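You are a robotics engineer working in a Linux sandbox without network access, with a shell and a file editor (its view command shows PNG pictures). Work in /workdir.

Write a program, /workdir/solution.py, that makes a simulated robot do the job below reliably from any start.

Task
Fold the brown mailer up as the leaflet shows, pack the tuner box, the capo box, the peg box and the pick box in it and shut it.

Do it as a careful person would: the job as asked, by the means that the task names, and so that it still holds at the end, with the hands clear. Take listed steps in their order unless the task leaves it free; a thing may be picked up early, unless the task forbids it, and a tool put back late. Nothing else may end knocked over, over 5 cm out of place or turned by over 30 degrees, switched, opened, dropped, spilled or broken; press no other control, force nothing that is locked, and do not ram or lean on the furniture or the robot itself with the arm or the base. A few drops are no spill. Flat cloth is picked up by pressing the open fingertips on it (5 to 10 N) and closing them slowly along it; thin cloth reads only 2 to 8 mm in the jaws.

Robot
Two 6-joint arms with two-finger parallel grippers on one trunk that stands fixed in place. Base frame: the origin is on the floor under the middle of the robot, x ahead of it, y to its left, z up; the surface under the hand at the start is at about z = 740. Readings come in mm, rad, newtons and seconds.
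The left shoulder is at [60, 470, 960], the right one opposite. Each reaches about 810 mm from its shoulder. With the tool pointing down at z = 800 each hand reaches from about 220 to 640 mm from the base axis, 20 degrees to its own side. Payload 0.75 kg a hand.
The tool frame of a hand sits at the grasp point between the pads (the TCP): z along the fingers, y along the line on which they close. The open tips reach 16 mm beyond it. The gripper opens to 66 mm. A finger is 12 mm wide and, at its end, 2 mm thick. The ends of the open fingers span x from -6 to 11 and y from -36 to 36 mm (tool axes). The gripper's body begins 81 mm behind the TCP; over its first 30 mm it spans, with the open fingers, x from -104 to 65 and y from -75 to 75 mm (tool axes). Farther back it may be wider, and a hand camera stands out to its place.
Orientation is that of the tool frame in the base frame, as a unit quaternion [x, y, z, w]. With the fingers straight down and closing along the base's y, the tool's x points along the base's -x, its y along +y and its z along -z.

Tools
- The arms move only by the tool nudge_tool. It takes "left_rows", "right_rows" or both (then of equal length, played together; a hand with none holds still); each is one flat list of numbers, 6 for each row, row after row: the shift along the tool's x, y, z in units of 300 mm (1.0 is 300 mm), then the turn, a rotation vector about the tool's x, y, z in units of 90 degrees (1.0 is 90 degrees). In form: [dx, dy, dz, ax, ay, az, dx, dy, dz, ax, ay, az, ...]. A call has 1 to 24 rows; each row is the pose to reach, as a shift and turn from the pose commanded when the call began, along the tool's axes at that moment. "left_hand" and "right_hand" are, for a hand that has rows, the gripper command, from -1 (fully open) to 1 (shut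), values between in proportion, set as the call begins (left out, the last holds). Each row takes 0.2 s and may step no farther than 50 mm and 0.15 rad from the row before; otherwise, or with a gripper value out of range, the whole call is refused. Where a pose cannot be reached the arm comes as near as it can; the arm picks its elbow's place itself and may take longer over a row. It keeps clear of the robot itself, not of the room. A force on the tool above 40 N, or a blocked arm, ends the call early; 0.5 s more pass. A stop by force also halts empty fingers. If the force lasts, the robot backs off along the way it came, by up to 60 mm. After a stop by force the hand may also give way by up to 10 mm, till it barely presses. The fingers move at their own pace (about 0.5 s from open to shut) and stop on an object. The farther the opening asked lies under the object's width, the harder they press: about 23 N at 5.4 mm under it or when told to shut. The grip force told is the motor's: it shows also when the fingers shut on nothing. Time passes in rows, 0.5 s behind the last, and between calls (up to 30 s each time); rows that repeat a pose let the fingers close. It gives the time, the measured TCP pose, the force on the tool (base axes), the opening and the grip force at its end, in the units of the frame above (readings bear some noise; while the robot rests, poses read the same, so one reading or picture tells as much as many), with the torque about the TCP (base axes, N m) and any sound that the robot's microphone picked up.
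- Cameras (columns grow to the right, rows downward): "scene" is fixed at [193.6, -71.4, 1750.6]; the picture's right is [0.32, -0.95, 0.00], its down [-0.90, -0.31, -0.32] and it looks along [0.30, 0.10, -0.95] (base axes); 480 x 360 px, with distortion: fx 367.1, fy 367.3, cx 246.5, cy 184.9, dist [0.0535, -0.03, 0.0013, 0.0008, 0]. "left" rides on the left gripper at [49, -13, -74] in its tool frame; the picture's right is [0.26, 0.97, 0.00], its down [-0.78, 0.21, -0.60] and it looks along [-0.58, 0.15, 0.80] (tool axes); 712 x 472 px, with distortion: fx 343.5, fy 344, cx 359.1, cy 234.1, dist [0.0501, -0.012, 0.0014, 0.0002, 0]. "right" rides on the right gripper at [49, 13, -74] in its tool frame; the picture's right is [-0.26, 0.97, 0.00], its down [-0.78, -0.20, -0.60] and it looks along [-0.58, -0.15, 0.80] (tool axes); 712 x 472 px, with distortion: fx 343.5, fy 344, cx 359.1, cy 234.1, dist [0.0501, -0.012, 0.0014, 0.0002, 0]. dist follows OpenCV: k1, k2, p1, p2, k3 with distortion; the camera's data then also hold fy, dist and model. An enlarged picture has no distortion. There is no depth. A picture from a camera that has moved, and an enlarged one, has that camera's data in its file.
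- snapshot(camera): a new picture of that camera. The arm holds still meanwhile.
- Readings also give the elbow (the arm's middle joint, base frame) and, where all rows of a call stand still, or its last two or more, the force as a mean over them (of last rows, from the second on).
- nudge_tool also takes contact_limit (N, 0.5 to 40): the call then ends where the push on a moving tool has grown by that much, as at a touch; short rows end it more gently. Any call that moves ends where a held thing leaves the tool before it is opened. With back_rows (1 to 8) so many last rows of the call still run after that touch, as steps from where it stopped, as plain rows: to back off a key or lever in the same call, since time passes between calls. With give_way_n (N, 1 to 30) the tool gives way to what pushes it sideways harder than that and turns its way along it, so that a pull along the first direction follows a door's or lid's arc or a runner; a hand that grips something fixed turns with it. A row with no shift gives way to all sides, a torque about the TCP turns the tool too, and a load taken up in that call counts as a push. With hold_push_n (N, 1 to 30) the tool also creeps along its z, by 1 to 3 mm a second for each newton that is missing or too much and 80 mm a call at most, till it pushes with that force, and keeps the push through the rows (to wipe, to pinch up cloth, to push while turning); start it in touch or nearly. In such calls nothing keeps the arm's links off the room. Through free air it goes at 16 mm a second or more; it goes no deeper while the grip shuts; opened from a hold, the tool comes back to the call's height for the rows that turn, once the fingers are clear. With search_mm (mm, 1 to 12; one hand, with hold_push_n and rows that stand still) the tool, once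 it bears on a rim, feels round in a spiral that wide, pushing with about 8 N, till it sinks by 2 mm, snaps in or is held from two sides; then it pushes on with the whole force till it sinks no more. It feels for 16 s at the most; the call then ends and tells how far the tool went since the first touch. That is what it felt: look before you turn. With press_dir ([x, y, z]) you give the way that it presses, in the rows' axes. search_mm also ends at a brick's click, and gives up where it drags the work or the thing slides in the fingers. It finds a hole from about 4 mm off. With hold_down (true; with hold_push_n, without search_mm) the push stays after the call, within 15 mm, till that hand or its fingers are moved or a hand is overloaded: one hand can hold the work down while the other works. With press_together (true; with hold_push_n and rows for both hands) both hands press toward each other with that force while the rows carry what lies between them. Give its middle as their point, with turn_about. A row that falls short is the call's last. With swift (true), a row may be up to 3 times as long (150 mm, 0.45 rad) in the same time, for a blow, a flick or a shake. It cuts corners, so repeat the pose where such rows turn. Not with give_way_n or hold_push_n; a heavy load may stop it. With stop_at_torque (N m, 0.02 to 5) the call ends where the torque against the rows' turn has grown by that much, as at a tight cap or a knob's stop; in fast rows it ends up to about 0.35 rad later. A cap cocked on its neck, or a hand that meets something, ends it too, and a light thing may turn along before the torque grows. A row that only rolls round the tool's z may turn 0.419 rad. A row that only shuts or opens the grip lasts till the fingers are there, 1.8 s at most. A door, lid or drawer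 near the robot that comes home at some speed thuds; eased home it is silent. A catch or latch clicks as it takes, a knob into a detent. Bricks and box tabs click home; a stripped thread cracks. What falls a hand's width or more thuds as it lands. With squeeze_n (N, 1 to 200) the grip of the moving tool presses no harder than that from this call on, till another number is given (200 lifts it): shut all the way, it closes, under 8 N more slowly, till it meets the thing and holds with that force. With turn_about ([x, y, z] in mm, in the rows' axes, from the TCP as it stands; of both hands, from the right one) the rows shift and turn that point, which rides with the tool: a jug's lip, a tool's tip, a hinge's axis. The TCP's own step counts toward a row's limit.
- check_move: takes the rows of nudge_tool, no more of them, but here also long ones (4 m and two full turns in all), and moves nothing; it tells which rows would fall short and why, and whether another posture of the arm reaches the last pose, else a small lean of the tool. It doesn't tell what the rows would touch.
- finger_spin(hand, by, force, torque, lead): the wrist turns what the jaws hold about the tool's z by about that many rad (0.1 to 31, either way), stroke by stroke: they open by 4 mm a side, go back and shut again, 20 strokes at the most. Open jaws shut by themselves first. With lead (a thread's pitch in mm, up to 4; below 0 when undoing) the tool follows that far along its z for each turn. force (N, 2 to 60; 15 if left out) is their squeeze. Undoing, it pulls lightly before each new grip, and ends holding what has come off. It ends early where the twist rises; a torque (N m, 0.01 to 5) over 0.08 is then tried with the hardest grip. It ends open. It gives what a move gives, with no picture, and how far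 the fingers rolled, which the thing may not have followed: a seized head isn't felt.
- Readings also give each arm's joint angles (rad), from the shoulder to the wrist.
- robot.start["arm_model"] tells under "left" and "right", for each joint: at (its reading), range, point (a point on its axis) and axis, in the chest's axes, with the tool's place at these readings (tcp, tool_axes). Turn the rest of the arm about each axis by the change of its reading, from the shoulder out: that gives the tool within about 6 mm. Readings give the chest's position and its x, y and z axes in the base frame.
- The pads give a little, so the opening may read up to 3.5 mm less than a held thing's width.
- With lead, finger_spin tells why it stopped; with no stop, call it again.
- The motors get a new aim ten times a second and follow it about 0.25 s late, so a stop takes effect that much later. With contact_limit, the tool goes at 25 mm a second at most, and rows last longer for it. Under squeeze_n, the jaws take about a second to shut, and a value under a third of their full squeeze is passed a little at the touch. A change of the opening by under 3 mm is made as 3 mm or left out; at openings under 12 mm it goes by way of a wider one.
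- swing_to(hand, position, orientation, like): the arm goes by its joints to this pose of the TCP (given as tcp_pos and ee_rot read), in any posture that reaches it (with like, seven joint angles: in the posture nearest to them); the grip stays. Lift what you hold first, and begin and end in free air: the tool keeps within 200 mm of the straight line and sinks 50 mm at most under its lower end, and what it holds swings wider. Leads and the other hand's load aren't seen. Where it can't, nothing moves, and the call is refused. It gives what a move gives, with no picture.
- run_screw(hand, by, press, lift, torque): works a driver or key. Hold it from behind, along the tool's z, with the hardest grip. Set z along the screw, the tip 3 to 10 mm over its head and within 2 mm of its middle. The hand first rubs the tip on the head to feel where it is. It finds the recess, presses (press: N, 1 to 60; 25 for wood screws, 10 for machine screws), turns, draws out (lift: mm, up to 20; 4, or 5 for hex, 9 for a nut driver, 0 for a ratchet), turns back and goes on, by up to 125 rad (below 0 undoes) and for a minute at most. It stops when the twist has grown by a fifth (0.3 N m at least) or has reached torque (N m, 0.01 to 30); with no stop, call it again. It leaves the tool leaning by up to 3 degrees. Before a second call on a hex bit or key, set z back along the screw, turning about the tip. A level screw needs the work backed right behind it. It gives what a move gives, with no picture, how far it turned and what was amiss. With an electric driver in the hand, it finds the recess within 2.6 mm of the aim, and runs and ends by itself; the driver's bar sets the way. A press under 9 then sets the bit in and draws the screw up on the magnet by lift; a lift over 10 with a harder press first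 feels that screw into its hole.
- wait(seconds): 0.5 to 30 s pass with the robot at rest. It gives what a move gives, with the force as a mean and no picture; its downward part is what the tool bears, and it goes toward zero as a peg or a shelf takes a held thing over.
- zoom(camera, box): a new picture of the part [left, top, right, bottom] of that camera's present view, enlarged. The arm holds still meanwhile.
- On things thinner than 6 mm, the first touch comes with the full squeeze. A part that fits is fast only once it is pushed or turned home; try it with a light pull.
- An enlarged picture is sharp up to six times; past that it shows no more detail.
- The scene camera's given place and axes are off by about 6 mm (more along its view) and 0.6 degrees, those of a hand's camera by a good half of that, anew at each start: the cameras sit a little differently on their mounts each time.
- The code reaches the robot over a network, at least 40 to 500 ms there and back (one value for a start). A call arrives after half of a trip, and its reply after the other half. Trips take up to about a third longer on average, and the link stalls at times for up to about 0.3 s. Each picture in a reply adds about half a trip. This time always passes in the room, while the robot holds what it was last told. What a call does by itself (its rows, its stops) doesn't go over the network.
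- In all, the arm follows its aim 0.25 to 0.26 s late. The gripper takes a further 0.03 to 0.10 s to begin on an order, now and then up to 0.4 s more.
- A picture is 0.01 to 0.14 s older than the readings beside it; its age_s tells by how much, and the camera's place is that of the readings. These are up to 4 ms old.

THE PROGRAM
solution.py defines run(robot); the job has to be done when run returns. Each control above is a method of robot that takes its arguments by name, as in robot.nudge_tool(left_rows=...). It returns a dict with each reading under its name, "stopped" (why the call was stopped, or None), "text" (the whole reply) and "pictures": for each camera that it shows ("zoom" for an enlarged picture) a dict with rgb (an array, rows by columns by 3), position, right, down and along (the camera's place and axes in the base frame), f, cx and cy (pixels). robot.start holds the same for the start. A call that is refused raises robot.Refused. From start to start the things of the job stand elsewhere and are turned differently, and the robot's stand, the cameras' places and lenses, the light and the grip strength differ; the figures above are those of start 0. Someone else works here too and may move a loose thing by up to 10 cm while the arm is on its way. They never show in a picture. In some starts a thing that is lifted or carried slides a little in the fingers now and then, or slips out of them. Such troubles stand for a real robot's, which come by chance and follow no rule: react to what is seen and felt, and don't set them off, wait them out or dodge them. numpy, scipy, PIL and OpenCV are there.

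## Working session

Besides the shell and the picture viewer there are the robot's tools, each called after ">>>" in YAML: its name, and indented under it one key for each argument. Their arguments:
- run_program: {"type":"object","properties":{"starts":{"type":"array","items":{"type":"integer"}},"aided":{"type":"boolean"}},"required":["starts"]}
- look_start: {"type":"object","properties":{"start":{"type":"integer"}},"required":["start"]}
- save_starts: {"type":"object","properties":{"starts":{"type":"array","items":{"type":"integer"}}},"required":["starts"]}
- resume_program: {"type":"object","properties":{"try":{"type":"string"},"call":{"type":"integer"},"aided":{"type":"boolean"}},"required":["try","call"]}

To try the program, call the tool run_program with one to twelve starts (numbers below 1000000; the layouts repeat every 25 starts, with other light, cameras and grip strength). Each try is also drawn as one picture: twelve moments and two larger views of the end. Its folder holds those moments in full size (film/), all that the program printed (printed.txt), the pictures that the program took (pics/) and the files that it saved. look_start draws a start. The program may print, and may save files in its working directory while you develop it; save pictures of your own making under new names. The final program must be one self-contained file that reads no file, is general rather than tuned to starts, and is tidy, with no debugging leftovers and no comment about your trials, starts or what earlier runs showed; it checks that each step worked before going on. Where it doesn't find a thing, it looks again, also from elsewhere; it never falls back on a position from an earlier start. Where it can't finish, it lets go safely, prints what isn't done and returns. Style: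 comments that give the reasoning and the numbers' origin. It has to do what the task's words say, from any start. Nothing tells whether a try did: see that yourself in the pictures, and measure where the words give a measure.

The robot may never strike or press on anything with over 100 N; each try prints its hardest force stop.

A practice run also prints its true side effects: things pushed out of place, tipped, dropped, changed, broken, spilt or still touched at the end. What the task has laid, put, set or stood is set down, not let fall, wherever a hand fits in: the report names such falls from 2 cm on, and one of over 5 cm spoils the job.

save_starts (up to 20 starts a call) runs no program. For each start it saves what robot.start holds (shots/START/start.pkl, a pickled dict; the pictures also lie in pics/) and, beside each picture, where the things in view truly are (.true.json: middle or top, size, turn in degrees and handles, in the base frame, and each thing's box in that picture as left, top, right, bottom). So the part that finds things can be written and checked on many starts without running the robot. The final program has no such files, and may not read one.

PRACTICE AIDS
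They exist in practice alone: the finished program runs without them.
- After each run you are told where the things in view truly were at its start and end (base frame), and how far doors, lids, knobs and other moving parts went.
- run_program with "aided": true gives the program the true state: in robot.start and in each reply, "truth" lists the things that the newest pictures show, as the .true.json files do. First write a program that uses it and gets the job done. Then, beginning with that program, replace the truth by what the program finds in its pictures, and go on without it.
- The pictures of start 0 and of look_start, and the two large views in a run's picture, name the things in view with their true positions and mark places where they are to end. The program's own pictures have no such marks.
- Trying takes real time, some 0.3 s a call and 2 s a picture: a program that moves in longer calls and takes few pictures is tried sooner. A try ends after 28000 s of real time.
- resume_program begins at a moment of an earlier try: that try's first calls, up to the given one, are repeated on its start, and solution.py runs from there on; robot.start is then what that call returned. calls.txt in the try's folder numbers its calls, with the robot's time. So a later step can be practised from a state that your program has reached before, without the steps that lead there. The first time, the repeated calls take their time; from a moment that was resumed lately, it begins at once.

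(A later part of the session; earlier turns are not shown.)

```bash
cd /workdir/w; wc -l src/*.py; cat src/a_geom.py src/b_arm.py
```

```text
    67 src/a_geom.py
   327 src/b_arm.py
    97 src/c_model.py
   224 src/d_see.py
   230 src/e_look.py
   260 src/f_fold.py
   206 src/g_sides.py
   258 src/h_boxes.py
   164 src/i_lid.py
   170 src/j_job.py
  2003 total
import re
from collections import namedtuple

import numpy as np
import cv2
from scipy.interpolate import interp1d
from scipy.ndimage import map_coordinates
from scipy.optimize import least_squares
from scipy.spatial.transform import Rotation

# --------------------------------------------------------------------------
# Small geometry helpers. Lengths are in mm throughout.
# --------------------------------------------------------------------------
TABLE = 740.0                          # height of the table top, from the task
UP = np.array([0.0, 0.0, 1.0])
MIRROR = np.diag([1.0, -1.0, 1.0])
LEFT, RIGHT = 1, -1                    # a side is the sign of y
HAND = {LEFT: 'left', RIGHT: 'right'}


class Trouble(Exception):
    """A step could not be done; the text says which."""


def sin(deg):
    return np.sin(np.radians(deg))


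def cos(deg):
    return np.cos(np.radians(deg))


def unit(v):
    v = np.asarray(v, float)
    return v / np.linalg.norm(v)


def rot(v):
    """Rotation matrix of a rotation vector."""
    return cv2.Rodrigues(np.asarray(v, float))[0]


def rotvec(R):
    return Rotation.from_matrix(R).as_rotvec()


def rot_y(a):
    c, s = np.cos(a), np.sin(a)
    return np.array([[c, 0, s], [0, 1, 0], [-s, 0, c]])


def rot_z(a):
    c, s = np.cos(a), np.sin(a)
    return np.array([[c, -s, 0], [s, c, 0], [0, 0, 1]])


def wrap(a):
    return (a + np.pi) % (2 * np.pi) - np.pi


def frame(z, y):
    """Tool axes with the fingers along z, closing as nearly along y as can be."""
    z = unit(z)
    y = unit(y - z * np.dot(y, z))
    return np.column_stack([np.cross(y, z), y, z])


from a_geom import *
# --------------------------------------------------------------------------
# Kinematics. Link lengths and ranges are those of robot.start["arm_model"];
# its third joint never moves and is left out.
# --------------------------------------------------------------------------
LOW = np.array([-3.054, -1.815, 0.035, -3.054, -1.832, -3.054])
HIGH = np.array([3.054, 1.222, 3.107, 3.054, 2.199, 3.054])
WRIST_DOWN = np.array([0, 0, 0, 0, 1.5, 0])      # picks the unflipped wrist
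DOWN = frame(-UP, [0, 1, 0])

# A joint stops short of its aim by its friction (rad), and sags by its load
# (rad per mm of lever). Both are added to every command, which brings the
# fingertips from about 8 mm to about 1.5 mm of the wanted path.
FRICTION = np.array([2.7, 11.5, 6.5, 2.5, 2.5, 2.5]) * 1e-3
SAG = np.array([0, 38, 24, 25, 25, 0]) * 1e-6
# Stiffness of the joints (N mm per rad), from the force read against their lag.
STIFFNESS = np.array([65, 200, 190, 15, 45, 10]) * 1e3
NO_PUSH = np.zeros(3)


def shoulder(side):
    return np.array([60.0, 470.0 * side, 960.0])


def chain(side, q):
    """Points on the joint axes, the axes, and the pose of the TCP."""
    s, top = -side, shoulder(side)
    waist = rot_z(s * q[0])
    upper = waist @ rot_y(q[1])
    fore = upper @ rot_y(q[2])
    rolled = fore @ rot_z(s * q[3])
    tool = rolled @ rot_y(q[4]) @ rot_z(s * q[5])
    elbow = top + upper @ [60, 0, 300]
    wrist = elbow + 300 * fore[:, 2]
    points = np.array([top, top, elbow, elbow, wrist, wrist])
    axes = np.array([s * UP, waist[:, 1], waist[:, 1], s * fore[:, 2], rolled[:, 1], s * tool[:, 2]])
    return points, axes, wrist + 200 * tool[:, 2], tool


def forward(side, q):
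    return chain(side, q)[2:]


def postures(side, p, R):
    """Both wrist postures that give the pose, with the elbow up."""
    s, w = -side, p - 200 * R[:, 2] - shoulder(side)
    upper, bend = np.hypot(60, 300), np.arctan2(60, 300)
    c = (w @ w - upper ** 2 - 300 ** 2) / (600 * upper)
    if abs(c) > 1:
        return []
    e = np.arccos(c)
    q0 = np.arctan2(w[1], w[0])
    q1 = np.arctan2(np.hypot(w[0], w[1]), w[2]) - np.arctan2(300 * np.sin(e), upper + 300 * c) - bend
    M = (rot_z(q0) @ rot_y(q1 + e + bend)).T @ R
    q3, q4, q5 = np.arctan2(M[1, 2], M[0, 2]), np.arccos(np.clip(M[2, 2], -1, 1)), np.arctan2(M[2, 1], -M[2, 0])
    return [np.array([s * q0, q1, e + bend, s * q3, q4, s * q5]),
            np.array([s * q0, q1, e + bend, wrap(s * q3 + np.pi), -q4, wrap(s * q5 + np.pi)])]


def lead(side, q, push=NO_PUSH):
    """How far the command has to lead the joints to bear the arm's weight and push (N) with the fingertips."""
    points, axes, tcp, tool = chain(side, q)
    load = np.array([tcp, points[4], tcp, tcp, tcp, tcp])
    return (SAG * np.cross(axes, load - points)[:, 2]
            + np.cross(axes, tcp + 16 * tool[:, 2] - points) @ push / STIFFNESS)


def joint_line(start, end, count=60):
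    """Joints turning evenly, but the two rolls wait while the wrist is stretched: there a pose doesn't tell them apart."""
    line = np.linspace(start, end, count)
    progress = np.r_[0, np.cumsum(np.clip(np.abs(line[1:, 4]) - 0.2, 1e-3, 0.3))]
    line[:, [3, 5]] = start[[3, 5]] + np.outer(progress / progress[-1], (end - start)[[3, 5]])
    return line


def paced(lines):
    """Rows along these joint lines. A row may step 50 mm and 0.15 rad; a third of that is left for the friction term."""
    rows = 0
    for side, line in lines.items():
        poses = [forward(side, q) for q in line]
        rows = np.maximum(rows, [max(np.linalg.norm(a[0] - b[0]) / 32, np.linalg.norm(rotvec(a[1].T @ b[1])) / 0.11, jump / 0.2)
                                 for a, b, jump in zip(poses, poses[1:], np.abs(np.diff(line, axis=0)).max(1))])
    rows = np.r_[0, np.cumsum(rows + 1e-6)]
    at = np.linspace(0, rows[-1], 2 + int(rows[-1]))[1:]
    return {side: [(q, NO_PUSH) for q in interp1d(rows, line, axis=0)(at)] for side, line in lines.items()}


# What calibration finds for an arm, and how large each part may be: joint zeros
# (rad), the shoulder's place (mm) and lean (rad), the camera's place and turn.
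ERROR_SPREAD = np.array([0.02, 0.01, 0.015, 0.05, 0.04, 0.05, 3, 3, 3, 0.007, 0.007,
                         3, 3, 3, 0.005, 0.005, 0.005])


Pose = namedtuple('Pose', 'p R push', defaults=[NO_PUSH])
PARKED = {side: Pose(np.array([290.0, 390.0 * side, 1010.0]), DOWN) for side in HAND}
ASIDE = {side: Pose(np.array([140.0, 700.0 * side, 1000.0]), rot_z(1.0 * side) @ DOWN) for side in HAND}


def between(a, b, t):
    a, b = Pose(*a), Pose(*b)
    return Pose(a.p + t * (b.p - a.p), a.R @ rot(t * rotvec(a.R.T @ b.R)), a.push + t * (b.push - a.push))


def steps_between(a, b, step, turn):
    """Rows needed at `step` mm, `turn` rad and 6 N a row."""
    a, b = Pose(*a), Pose(*b)
    return 1 + int(max(np.linalg.norm(b.p - a.p) / step, np.linalg.norm(rotvec(a.R.T @ b.R)) / turn,
                       np.linalg.norm(b.push - a.push) / 6))


def moved(pose, by, push=NO_PUSH):
    return Pose(pose[0] + by, pose[1], push)


def withdrawn(pose, by):
    """The pose drawn back along the fingers."""
    return moved(pose, -by * pose[1][:, 2])


class Arm:
    """One arm: its readings, its last command and its calibration."""

    def __init__(self, side, start):
        self.side, self.name = side, HAND[side]
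        self.errors = np.zeros(len(ERROR_SPREAD))
        self.read(start)
        self.wanted = self.q.copy()             # what the joints should read
        self.push = NO_PUSH
        self.command = self.q + lead(side, self.q)
        self.in_step = False                    # is `command` known exactly?
        picture = start['pictures'][self.name]
        p, R = forward(side, self.q)
        view = np.column_stack([picture['right'], picture['down'], picture['along']])
        self.mount = R.T @ (picture['position'] - p), Rotation.from_matrix(R.T @ view).as_matrix()

    def read(self, reply):
        """Take the readings; the TCP reading refines the rounded joint angles."""
        q = np.delete(np.array(reply[self.name + '_joint angles']), 2)
        p = np.array(reply[self.name + '_tcp_pos'])
        R = Rotation.from_quat(reply[self.name + '_ee_rot']).as_matrix()
        points, axes, tcp, tool = chain(self.side, q)
        J = np.vstack([np.cross(axes, tcp - points).T, 100 * axes.T, 30 * np.eye(6)])
        miss = np.r_[p - tcp, 100 * rotvec(R @ tool.T), np.zeros(6)]
        self.q = q + np.linalg.lstsq(J, miss, rcond=None)[0]
        self.width, self.squeeze = reply[self.name + '_width'], reply[self.name + '_grip_force']
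        self.force = np.array(reply[self.name + '_wrist_force'])

    def pose(self, q=None, errors=None):
        """Where the TCP truly is at these joint readings (by default the present ones)."""
        errors = self.errors if errors is None else errors
        p, R = forward(self.side, (self.q if q is None else q) + errors[:6])
        lean, top = rot([*errors[9:11], 0]), shoulder(self.side)
        return lean @ (p - top) + top + errors[6:9], lean @ R

    def aim(self):
        """Where the TCP was last sent."""
        return Pose(*self.pose(self.wanted), self.push)

    def postures(self, pose):
        """All joint readings within range that put the TCP at a true pose."""
        lean, top = rot([*self.errors[9:11], 0]).T, shoulder(self.side)
        found = postures(self.side, lean @ (pose[0] - top - self.errors[6:9]) + top, lean @ pose[1])
        found = [q - self.errors[:6] for q in found]
        return [q for q in found if (q > LOW + 0.03).all() and (q < HIGH - 0.03).all()]

    def joints_for(self, pose, near=WRIST_DOWN):
        """The posture nearest to `near`, or None if the pose is out of reach."""
        return min(self.postures(pose), key=lambda q: np.abs(q - near).sum(), default=None)

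    def follow(self, q, pose):
        """The joints at a pose close to that of q."""
        found = self.joints_for(pose, q)
        if found is None or np.abs(found - q).max() > 1:
            raise Trouble('the %s hand cannot reach %s' % (self.name, np.round(pose[0])))
        return found

    def can_follow(self, q, way):
        """Can the arm go straight through these poses, when it is at the first with the joints q?"""
        try:
            for a, b in zip(way, way[1:]):
                for t in np.linspace(0, 1, 1 + steps_between(a, b, 15, 0.07))[1:]:
                    q = self.follow(q, between(a, b, t))
        except Trouble:
            return False
        return True

    def posture_for(self, way):
        """The nearest posture at the first pose from which the arm can follow all the others, or None."""
        starts = sorted(self.postures(way[0]), key=lambda q: np.abs(q - self.wanted).sum() + abs(q[3]))
        return next((q for q in starts if self.can_follow(q, way)), None)

    def camera(self, picture, q=None, errors=None):
        """The picture with its camera put where it truly was."""
        errors = self.errors if errors is None else errors
        p, R = self.pose(q, errors)
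        view = R @ rot(errors[14:]) @ self.mount[1]
        return dict(picture, position=p + R @ (self.mount[0] + errors[11:14]),
                    right=view[:, 0], down=view[:, 1], along=view[:, 2])


class Arms:
    """Moves both arms along true paths. A `ways` maps a side to its poses."""

    def __init__(self, robot):
        self.robot = robot
        self.arm = {side: Arm(side, robot.start) for side in HAND}
        self.heard = []
        # A scene camera that stands far to one side looks through that arm's parking place.
        eye = robot.start['pictures']['scene']['position']
        self.parking = {side: ASIDE[side] if eye[1] * side > 400 else PARKED[side] for side in HAND}

    def take(self, reply):
        for arm in self.arm.values():
            arm.read(reply)
        self.heard += re.findall(r'\w+', ' '.join(re.findall(r'heard: (.*)', reply['text'])))
        return reply

    def synchronise(self, arm):
        """Rows count from the last command, which is never reported; swing_to sets it outright."""
        p, R = forward(arm.side, arm.command)
        try:
            self.take(self.robot.swing_to(hand=arm.name, position=p.tolist(), orientation=Rotation.from_matrix(R).as_quat().tolist(),
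                                          like=np.insert(arm.command, 2, 0).tolist()))
            arm.in_step = True
        except self.robot.Refused:
            arm.in_step = False

    def send(self, paths, **options):
        """Run paths of (joints, push), one entry a row. Returns the rows done and why it stopped, or None."""
        count = max(len(path) for path in paths.values())
        plans = {}
        for side, path in paths.items():
            path = [(self.arm[side].wanted, self.arm[side].push), *path, *[path[-1]] * (count + 2 - len(path))]
            aims = np.array([q + lead(side, q, push) for q, push in path])
            way = np.clip(np.diff(aims, axis=0) / 3e-4, -1, 1)
            way[-2] = way[-3]                   # push till the joints are there, then relax
            plans[side] = [(*step, aim + FRICTION * w) for step, aim, w in zip(path[1:], aims[1:], way)]
        for part in np.array_split(np.arange(count + 2), (count + 25) // 24):
            for side, plan in plans.items():
                arm = self.arm[side]
                p0, R0 = forward(side, arm.command)
                poses = [forward(side, plan[i][2]) for i in part]
                rows = [np.r_[R0.T @ (p - p0) / 300, rotvec(R0.T @ R) / (np.pi / 2)] for p, R in poses]
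                options[arm.name + '_rows'] = np.concatenate(rows).tolist()
            reply = self.take(self.robot.nudge_tool(**options))
            stopped = reply['stopped'] or ('out of reach' in reply['text'] and 'a row fell short')
            if stopped:
                for arm in self.arm.values():   # a stop drops the commands of both arms
                    arm.wanted, arm.push, arm.command = arm.q, NO_PUSH, arm.q + lead(arm.side, arm.q)
                for arm in self.arm.values():
                    self.synchronise(arm)
                row = re.search(r'row (\d+)', stopped)
                return part[0] + (int(row.group(1)) - 1 if row else 0), stopped
            for side, plan in plans.items():
                self.arm[side].wanted, self.arm[side].push, self.arm[side].command = plan[part[-1]]
        return count, None

    def play(self, paths, jaws=None, **options):
        """Like send, but goes on after a force stop that happens on the path.

        The force read includes up to 20 N of joint friction, so a firm press can trip the limit."""
        for side, width in (jaws or {}).items():
            options[HAND[side] + '_hand'] = float(np.clip(1 - width / 33, -1, 1))
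        holding = {side: [(arm.wanted, arm.push)] for side, arm in self.arm.items() if arm.push.any()}
        for _ in range(3):
            done, stopped = self.send(paths, **options)
            if not stopped:
                return
            paths = {side: path[max(0, min(done - 1, len(path) - 1)):] for side, path in {**holding, **paths}.items()}
            off = max(np.linalg.norm(forward(side, path[0][0])[0] - forward(side, self.arm[side].q)[0]) for side, path in paths.items())
            if 'left the tool' in stopped and off < 25:
                continue                        # a panel that springs away from the jaws counts as lost, too
            if 'force' not in stopped or off > 15 or not holding and not any(path[0][1].any() for path in paths.values()):
                break
            paths = {side: [(path[0][0], 0.4 * path[0][1])] + [(q, 0.85 * push) for q, push in path] for side, path in paths.items()}
        raise Trouble('the move was stopped: ' + stopped)

    def move(self, ways, step=10.0, turn=0.07, **options):
        """Go straight through the poses, `step` mm and `turn` rad a row at most."""
        now = {side: self.arm[side].aim() for side in ways}
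        paths = {side: [(self.arm[side].wanted, self.arm[side].push)] for side in ways}
        for k in range(max(len(way) for way in ways.values())):
            goal = {side: way[min(k, len(way) - 1)] for side, way in ways.items()}
            n = max(steps_between(now[side], goal[side], step, turn) for side in ways)
            for side, path in paths.items():
                for t in np.arange(1, n + 1) / n:
                    pose = between(now[side], goal[side], t)
                    path.append((self.arm[side].follow(path[-1][0], pose), pose.push))
            now = goal
        self.play({side: path[1:] for side, path in paths.items()}, **options)

    def free_line(self, arm, goal):
        return joint_line(arm.wanted, goal)

    def first_in_reach(self, side, ways):
        for way in ways:
            if self.arm[side].posture_for(way) is not None:
                break
        return way

    def swing(self, ways, **options):
        """Go through free air to the first pose of each way, in a posture that allows the rest of it."""
        goals = {side: self.arm[side].posture_for(way) for side, way in ways.items()}
        for side, q in goals.items():
            if q is None:
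                raise Trouble('the %s hand cannot work at %s' % (HAND[side], np.round(ways[side][0][0])))
        # With the wrist stretched, the robot's own solver may lose a row; it is then tried anew from there.
        for tries_left in (3, 2, 1, 0):
            try:
                self.play(paced({side: self.free_line(self.arm[side], q) for side, q in goals.items()}), **options)
                break
            except Trouble as trouble:
                if not tries_left or 'fell short' not in str(trouble):
                    raise
        for side, q in goals.items():
            arm = self.arm[side]
            if not arm.in_step or np.abs(arm.q - q).max() > 0.5:
                self.synchronise(arm)

    def grip(self, jaws, **options):
        """Set the openings (mm) and give the fingers time to get there."""
        self.play({side: [(self.arm[side].wanted, self.arm[side].push)] * 3 for side in jaws}, jaws, **options)

    def park(self, *sides):
        """Take the hands up and out of the scene camera's view of the work."""
        self.swing({side: [self.parking[side]] for side in sides or HAND})
```

```bash
cd /workdir/w; cat src/c_model.py src/d_see.py
```

```text
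from b_arm import *
# --------------------------------------------------------------------------
# The mailer. Its own axes: origin in the middle of the floor panel, u toward
# the lid, v to the left, z up from the table. The outlines were measured on
# pictures of the flat blank. A fold angle is 0 when flat, 90 when made.
# --------------------------------------------------------------------------
CARD = 3.0                     # thickness
HINGE_Z = CARD / 2             # creases lie in the card's middle plane
WALL_U = 55.5                  # creases of the front and back wall
EAR_V, OUTER_V, TOP_V, INNER_V, EDGE_V = 90.0, 93.3, 150.4, 157.0, 211.3
LID_U, FLAP_U, WING_V = 112.3, 218.5, 82.1
TAG = {LEFT: 'L', RIGHT: 'R'}


def make_panels():
    """name -> (parent, point on the crease, crease axis, flat outline)."""
    def flip(points, su, sv):
        return [(su * u, sv * v) for u, v in points]

    def strip(u0, u1, v0, v1):
        return [(-u0, v0), (u0, v0), (u1, v1), (-u1, v1)]

    notch = [(-112 + 11 * sin(a), 11 * cos(a)) for a in range(0, 181, 45)]
    flap = [(FLAP_U, 76.8), (249.5, 76.8), (259.5, 74.1), (266.8, 66.8), (269.5, 56.8)]
    ear = [(58.8, EAR_V), (58.8, 137), (62, 140.2), (94.5, 140.2), (108, 116), (110.5, EAR_V)]
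    wing = [(114.8, WING_V), (118, 95), (128, 108), (143, 120), (160, 129.2), (196, 129.2), (212.5, WING_V)]
    panels = {
        'floor': (None, None, None, strip(WALL_U, WALL_U, -OUTER_V, OUTER_V)),
        'front': ('floor', (-WALL_U, 0), (0, 1),
                  [(-WALL_U, -EAR_V), (-WALL_U, EAR_V), (-112, EAR_V)] + notch + [(-112, -EAR_V)]),
        'back': ('floor', (WALL_U, 0), (0, -1), [(WALL_U, -EAR_V), (WALL_U, EAR_V), (LID_U, EAR_V), (LID_U, -EAR_V)]),
        'lid': ('back', (LID_U, 0), (0, -1), [(LID_U, -WING_V), (LID_U, WING_V), (FLAP_U, WING_V), (FLAP_U, -WING_V)]),
        'flap': ('lid', (FLAP_U, 0), (0, -1), flap + flip(flap[::-1], 1, -1)),
    }
    for s, t in TAG.items():
        panels['backear' + t] = ('back', (0, EAR_V * s), (s, 0), flip(ear, 1, s))
        panels['frontear' + t] = ('front', (0, EAR_V * s), (s, 0), flip(ear, -1, s))
        panels['outer' + t] = ('floor', (0, OUTER_V * s), (s, 0), strip(56.5, 56.5, OUTER_V * s, TOP_V * s))
        panels['top' + t] = ('outer' + t, (0, TOP_V * s), (s, 0), strip(53, 52.6, TOP_V * s, INNER_V * s))
        panels['inner' + t] = ('top' + t, (0, INNER_V * s), (s, 0), strip(52.6, 49.6, INNER_V * s, EDGE_V * s))
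        panels['wing' + t] = ('lid', (0, WING_V * s), (s, 0), flip(wing, 1, s))
    return panels


PANELS = make_panels()


class Mailer(dict):
    """The mailer's state: x, y (mm) and yaw (degrees) of its floor, how far the floor is
    tipped up about its front crease, and every fold angle."""

    def __missing__(self, name):
        return 0.0

    def but(self, **changes):
        return Mailer(self, **changes)

    def axes(self):
        return rot_z(np.radians(self['yaw'])) @ rot_y(-np.radians(self['tipped']))

    def point(self, uvz):
        front = np.array([self['x'] - WALL_U * cos(self['yaw']), self['y'] - WALL_U * sin(self['yaw']), TABLE])
        return (np.asarray(uvz, float) + [WALL_U, 0, 0]) @ self.axes().T + front

    def local(self, p):
        return (p - self.point([0, 0, 0])) @ self.axes()

    def placed(self):
        """name -> (R, t) that take flat coordinates, z from the middle plane, to the room."""
        out = {'floor': (self.axes(), self.point([0, 0, HINGE_Z]))}
        for name, (parent, at, axis, _) in PANELS.items():
            if parent:
                R, t = out[parent]
                fold, at = rot(np.radians(self[name]) * np.array([*axis, 0.0])), np.array([*at, 0.0])
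                out[name] = R @ fold, t + R @ (at - fold @ at)
        return out

    def outlines(self):
        """The corners of each panel in the room."""
        return [np.array(PANELS[name][3]) @ R[:, :2].T + t for name, (R, t) in self.placed().items()]

    def tcp(self, side, uvz, R, tip, push=NO_PUSH):
        """The TCP pose that puts the tool point `tip` at uvz.

        All is given as for the left hand, and mirrored for the right one."""
        p = np.asarray(uvz, float) - R @ tip
        if side == RIGHT:
            p, R, push = MIRROR @ p, MIRROR @ R @ MIRROR, MIRROR @ push
        return Pose(self.point(p), self.axes() @ R, self.axes() @ push)

    def riding(self, side, panel, uv, R, tip, push=NO_PUSH):
        """Like tcp, but the place and R are given on a panel of the flat blank and fold with it."""
        turn, shift = self.placed()[panel + TAG[side] * (panel not in PANELS)]
        flip = np.eye(3) if side == LEFT else MIRROR
        return Pose(turn @ flip @ (np.array([*uv, 0.0]) - R @ tip) + shift, turn @ flip @ R @ flip, push)


from c_model import *
# --------------------------------------------------------------------------
# Seeing the mailer. Its faces are brown; the table is grey and its cut edges
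# are nearly black, so red minus blue drops to nothing along its outline.
# --------------------------------------------------------------------------


def project(camera, points):
    d = np.asarray(points, float) - camera['position']
    z = np.maximum(d @ camera['along'], 1.0)
    x, y = d @ camera['right'] / z, d @ camera['down'] / z
    if camera.get('dist') is not None:
        k1, k2, p1, p2, k3 = camera['dist']
        r2 = np.minimum(x * x + y * y, 3.0)
        g = 1 + k1 * r2 + k2 * r2 ** 2 + k3 * r2 ** 3
        x, y = (x * g + 2 * p1 * x * y + p2 * (r2 + 2 * x * x),
                y * g + p1 * (r2 + 2 * y * y) + 2 * p2 * x * y)
    return np.stack([camera['f'] * x + camera['cx'], camera.get('fy', camera['f']) * y + camera['cy']], -1)


def view_axes(camera):
    return np.column_stack([camera['right'], camera['down'], camera['along']])


def shifted(camera, by):
    """The camera moved by by[:3] (mm) and turned by by[3:] (rad)."""
    view = rot(by[3:]) @ view_axes(camera)
    return dict(camera, position=camera['position'] + by[:3], right=view[:, 0], down=view[:, 1], along=view[:, 2])


def sample(image, pixels, outside=0.0):
    return map_coordinates(image, [pixels[..., 1], pixels[..., 0]], order=1, cval=outside)


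def table_colour(rgb):
    """The table is the commonest of the bright things that are least brown."""
    f = cv2.GaussianBlur(rgb.astype(np.float32), (0, 0), 1.5)
    grey, warmth = f.mean(2), np.log((f[..., 0] + 4) / (f[..., 2] + 4))
    bright = grey > 0.6 * np.percentile(grey, 90)
    return np.median(f[bright & (warmth < np.percentile(warmth[bright], 10) + 0.1)], 0)


class Sight:
    """A picture with its true camera, its colours taken relative to the table's."""

    def __init__(self, camera, white=None):
        self.camera = camera
        white = table_colour(camera['rgb']) if white is None else white
        self.colour = cv2.GaussianBlur(camera['rgb'].astype(np.float32), (0, 0), 0.7) / white.astype(np.float32)
        self.brown = self.colour[..., 0] - self.colour[..., 2]
        # The arms are the only broad dark grey things; what they hide counts neither way.
        dark = (self.colour.mean(2) < 0.42) & (self.brown < 0.05)
        arms = cv2.morphologyEx(dark.astype(np.uint8), cv2.MORPH_OPEN, np.ones((9, 9), np.uint8))
        self.brown[cv2.dilate(arms, np.ones((7, 7), np.uint8)) > 0] = np.nan


def make_marks(spacing=4.0):
    """Points along all panel borders: panel number, flat place, outward normal."""
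    marks, fences = [], []
    for number, (_, _, _, outline) in enumerate(PANELS.values()):
        outline = np.array(outline, np.float32)
        if cv2.contourArea(outline, True) < 0:
            outline = outline[::-1]
        for a, b in zip(outline, np.roll(outline, -1, 0)):
            length = np.linalg.norm(b - a)
            t, n = (b - a) / length, int((length - 3) / spacing)
            marks += [(number, *(a + t * (1.5 + (k + 0.5) / n * (length - 3))), 0, t[1], -t[0], 0) for k in range(n)]
        hull = cv2.convexHull(outline)[:, 0].astype(float)
        sides = np.roll(hull, -1, 0) - hull
        normals = sides[:, ::-1] * [1, -1] / np.linalg.norm(sides, axis=1)[:, None]
        fences.append((normals, (normals * hull).sum(1)))
    marks = np.array(marks, float)
    return marks[:, 0].astype(int), marks[:, 1:4], marks[:, 4:7], fences


MARK_PANEL, MARK_AT, MARK_OUT, FENCES = make_marks()


def panel_poses(mailer):
    placed = mailer.placed().values()
    return np.array([R for R, _ in placed]), np.array([t for _, t in placed])


def first_hit(poses, eye, targets):
    """For rays from the eye: how far along (1 is the target) a card face is met, and whose."""
    nearest, whose = np.full(len(targets), np.inf), np.full(len(targets), -1)
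    for number, (R, t, (normals, limits)) in enumerate(zip(*poses, FENCES)):
        start, ray = (eye - t) @ R, (targets - eye) @ R
        far = (np.sign(start[2]) * CARD / 2 - start[2]) / (ray[:, 2] + 1e-12)
        hit = (far > 0) & (far < nearest) & ((start[:2] + far[:, None] * ray[:, :2]) @ normals.T < limits).all(1)
        nearest[hit], whose[hit] = far[hit], number
    return nearest, whose


class Border:
    """The marks at which a camera sees a brown face end, for one state of the mailer."""

    def __init__(self, mailer, camera):
        poses = panel_poses(mailer)
        R, t = poses[0][MARK_PANEL], poses[1][MARK_PANEL]
        eye, normal = camera['position'], R[:, :, 2]
        flat = MARK_AT + np.outer(np.sign(((eye - t) * normal).sum(1)), UP) * CARD / 2
        at, out = np.einsum('nij,nj->ni', R, flat) + t, np.einsum('nij,nj->ni', R, MARK_OUT)
        distance = np.linalg.norm(at - eye, axis=1)
        ray, pixel = (at - eye) / distance[:, None], distance / camera['f']
        across = np.cross(np.cross(normal, out), ray)
        across /= np.linalg.norm(across, axis=1)[:, None]
        across *= np.sign((across * out).sum(1))[:, None]
        step = across * pixel[:, None]
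        seen = (first_hit(poses, eye, at - 0.5 * step)[1] == MARK_PANEL) & (first_hit(poses, eye, at - 3 * step)[1] >= 0)
        # Just outside there has to be no other face, or else the panel's own dark cut edge.
        band = -CARD * np.sign(flat[:, 2]) * (normal * across).sum(1) / pixel
        beyond = np.minimum(first_hit(poses, eye, at + step)[0], first_hit(poses, eye, at + 3 * step)[0])
        keep = seen & (np.isinf(beyond) | (band > 1.8) & ((beyond - 1) * distance > 6))
        self.panel, self.flat, self.at = MARK_PANEL[keep], flat[keep], at[keep]
        self.pixels = project(camera, self.at)
        self.normals = project(camera, self.at + step[keep]) - self.pixels
        along = project(camera, self.at + np.cross(normal, out)[keep]) - self.pixels
        along /= np.linalg.norm(along, axis=1)[:, None]
        self.normals -= along * (self.normals * along).sum(1)[:, None]
        self.normals /= np.linalg.norm(self.normals, axis=1)[:, None]

    def points(self, mailer):
        R, t = panel_poses(mailer)
        return np.einsum('nij,nj->ni', R[self.panel], self.flat) + t[self.panel]

    def match(self, sight, reach):
        """Search `reach` pixels either way. Returns the pixels found, which were, and which were in view."""
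        steps = np.arange(-reach - 2, reach + 2.01, 0.5)
        brown = sample(sight.brown, self.pixels[:, None] + steps[None, :, None] * self.normals[:, None], np.nan)
        inner, outer = brown[:, :-8], np.minimum(brown[:, 8:], brown[:, 6:-2])
        drop = np.nan_to_num(brown[:, 2:-6] - brown[:, 6:-2])
        score = drop * ((outer < 0.55 * inner) & (inner > 0.05)) * (1 - 0.3 * (steps[4:-4] / reach) ** 2)
        rows, best = np.arange(len(score)), score.argmax(1)
        k = np.clip(best, 1, score.shape[1] - 2)
        a, b, c = drop[rows, k - 1], drop[rows, k], drop[rows, k + 1]
        offset = steps[4 + k] + 0.5 * np.clip((a - c) / (2 * (a - 2 * b + c) - 1e-9), -1, 1)
        found = (k == best) & (score[rows, k] > 0.025)
        return self.pixels + offset[:, None] * self.normals, found, np.isfinite(brown[:, len(steps) // 2])


def robust_step(misses, x, spread, scale):
    """One Gauss-Newton step on pixel misses, with a prior of the given spread round 0."""
    e = misses(x)
    J = np.column_stack([(misses(x + d) - e) / d.sum() for d in np.diag(spread * 0.01)])
    weights = 1 / (1 + (e / scale) ** 2)
    H = J.T @ (J * weights[:, None]) + np.diag(spread ** -2.0)
    return x - np.linalg.solve(H, J.T @ (weights * e) + x / spread ** 2), H


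def locate_camera(sight, mailer):
    """Where a camera stood, from its view of the flat blank: (camera, information matrix) or None."""
    told = sight.camera
    # An arm's pose is off by up to 6 degrees: first try picture shifts and rolls that large.
    mask = cv2.GaussianBlur(np.nan_to_num(np.clip(sight.brown / 0.2, 0, 1) * 2 - 1), (0, 0), 3)
    shifts = np.mgrid[-60:61:6, -60:61:6].reshape(2, -1).T
    best, x = -np.inf, np.zeros(6)
    for roll in np.radians(np.arange(-8, 9, 2)):
        border = Border(mailer, shifted(told, np.r_[0, 0, 0, roll * told['along']]))
        at = border.pixels + shifts[:, None]
        score = (sample(mask, at - 5 * border.normals) - sample(mask, at + 5 * border.normals)).sum(1)
        if score.max() > best:
            best, (du, dv) = score.max(), 0.85 * shifts[score.argmax()] / told['f']
            x[3:] = roll * told['along'] + dv * told['right'] - du * told['down']
    for reach in (20, 12, 8, 5, 4, 3):
        border = Border(mailer, shifted(told, x))
        pixels, found, in_view = border.match(sight, reach)
        if found.sum() < 60:
            return None

        def misses(by):
            return ((project(shifted(told, by), border.at) - pixels) * border.normals).sum(1)[found]

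        for _ in range(3):
            x, H = robust_step(misses, x, np.array([15, 15, 15, 0.1, 0.1, 0.1]), max(0.7, reach / 6))
    if (np.abs(misses(x)) < 1).sum() < 0.7 * in_view.sum():
        return None
    return shifted(told, x), H


def refine(sights, mailer, spread, reaches=(8, 5, 3, 3)):
    """Fit the named parts of the state; `spread` tells how far each may be off."""
    names, x = list(spread), np.zeros(len(spread))

    def state(by):
        return mailer.but(**{name: mailer[name] + d for name, d in zip(names, by)})

    for reach in reaches:
        borders = [Border(state(x), sight.camera) for sight in sights]
        matches = [border.match(sight, reach) for border, sight in zip(borders, sights)]

        def misses(by):
            return np.concatenate([((project(s.camera, b.points(state(by))) - m[0]) * b.normals).sum(1)[m[1]]
                                   for s, b, m in zip(sights, borders, matches)])

        for _ in range(2):
            x, _ = robust_step(misses, x, np.array(list(spread.values()), float), max(0.7, reach / 5))
    return state(x)


def agreement(sights, mailer, names=PANELS):
    """How many border marks of these panels are in view, and the share of them that is seen in place."""
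    numbers = [list(PANELS).index(name) for name in names]
    hits = total = 0
    for sight in sights:
        border = Border(mailer, sight.camera)
        pixels, found, in_view = border.match(sight, 3)
        mine = np.isin(border.panel, numbers) & in_view
        hits += (mine & found & (np.linalg.norm(pixels - border.pixels, axis=1) < 1.5)).sum()
        total += mine.sum()
    return total, hits / max(total, 1)


def mismatch(sight, mailer):
    """The area (square mm) of bare table seen inside the mailer's outline, and of brown seen outside it."""
    camera, shape = sight.camera, np.zeros(sight.brown.shape, np.uint8)
    for corners in mailer.outlines():
        cv2.fillPoly(shape, [np.round(project(camera, corners)).astype(np.int32)], 1)
    mm = np.linalg.norm(mailer.point(40 * UP) - camera['position']) / camera['f']
    brush = np.ones((1 + 2 * round(3.5 / mm),) * 2, np.uint8)
    bare = (sight.brown < 0.03) & (sight.colour.min(2) > 0.35)
    return mm ** 2 * (bare & (cv2.erode(shape, brush) > 0) | (sight.brown > 0.1) & (cv2.dilate(shape, brush) == 0)).sum()
```

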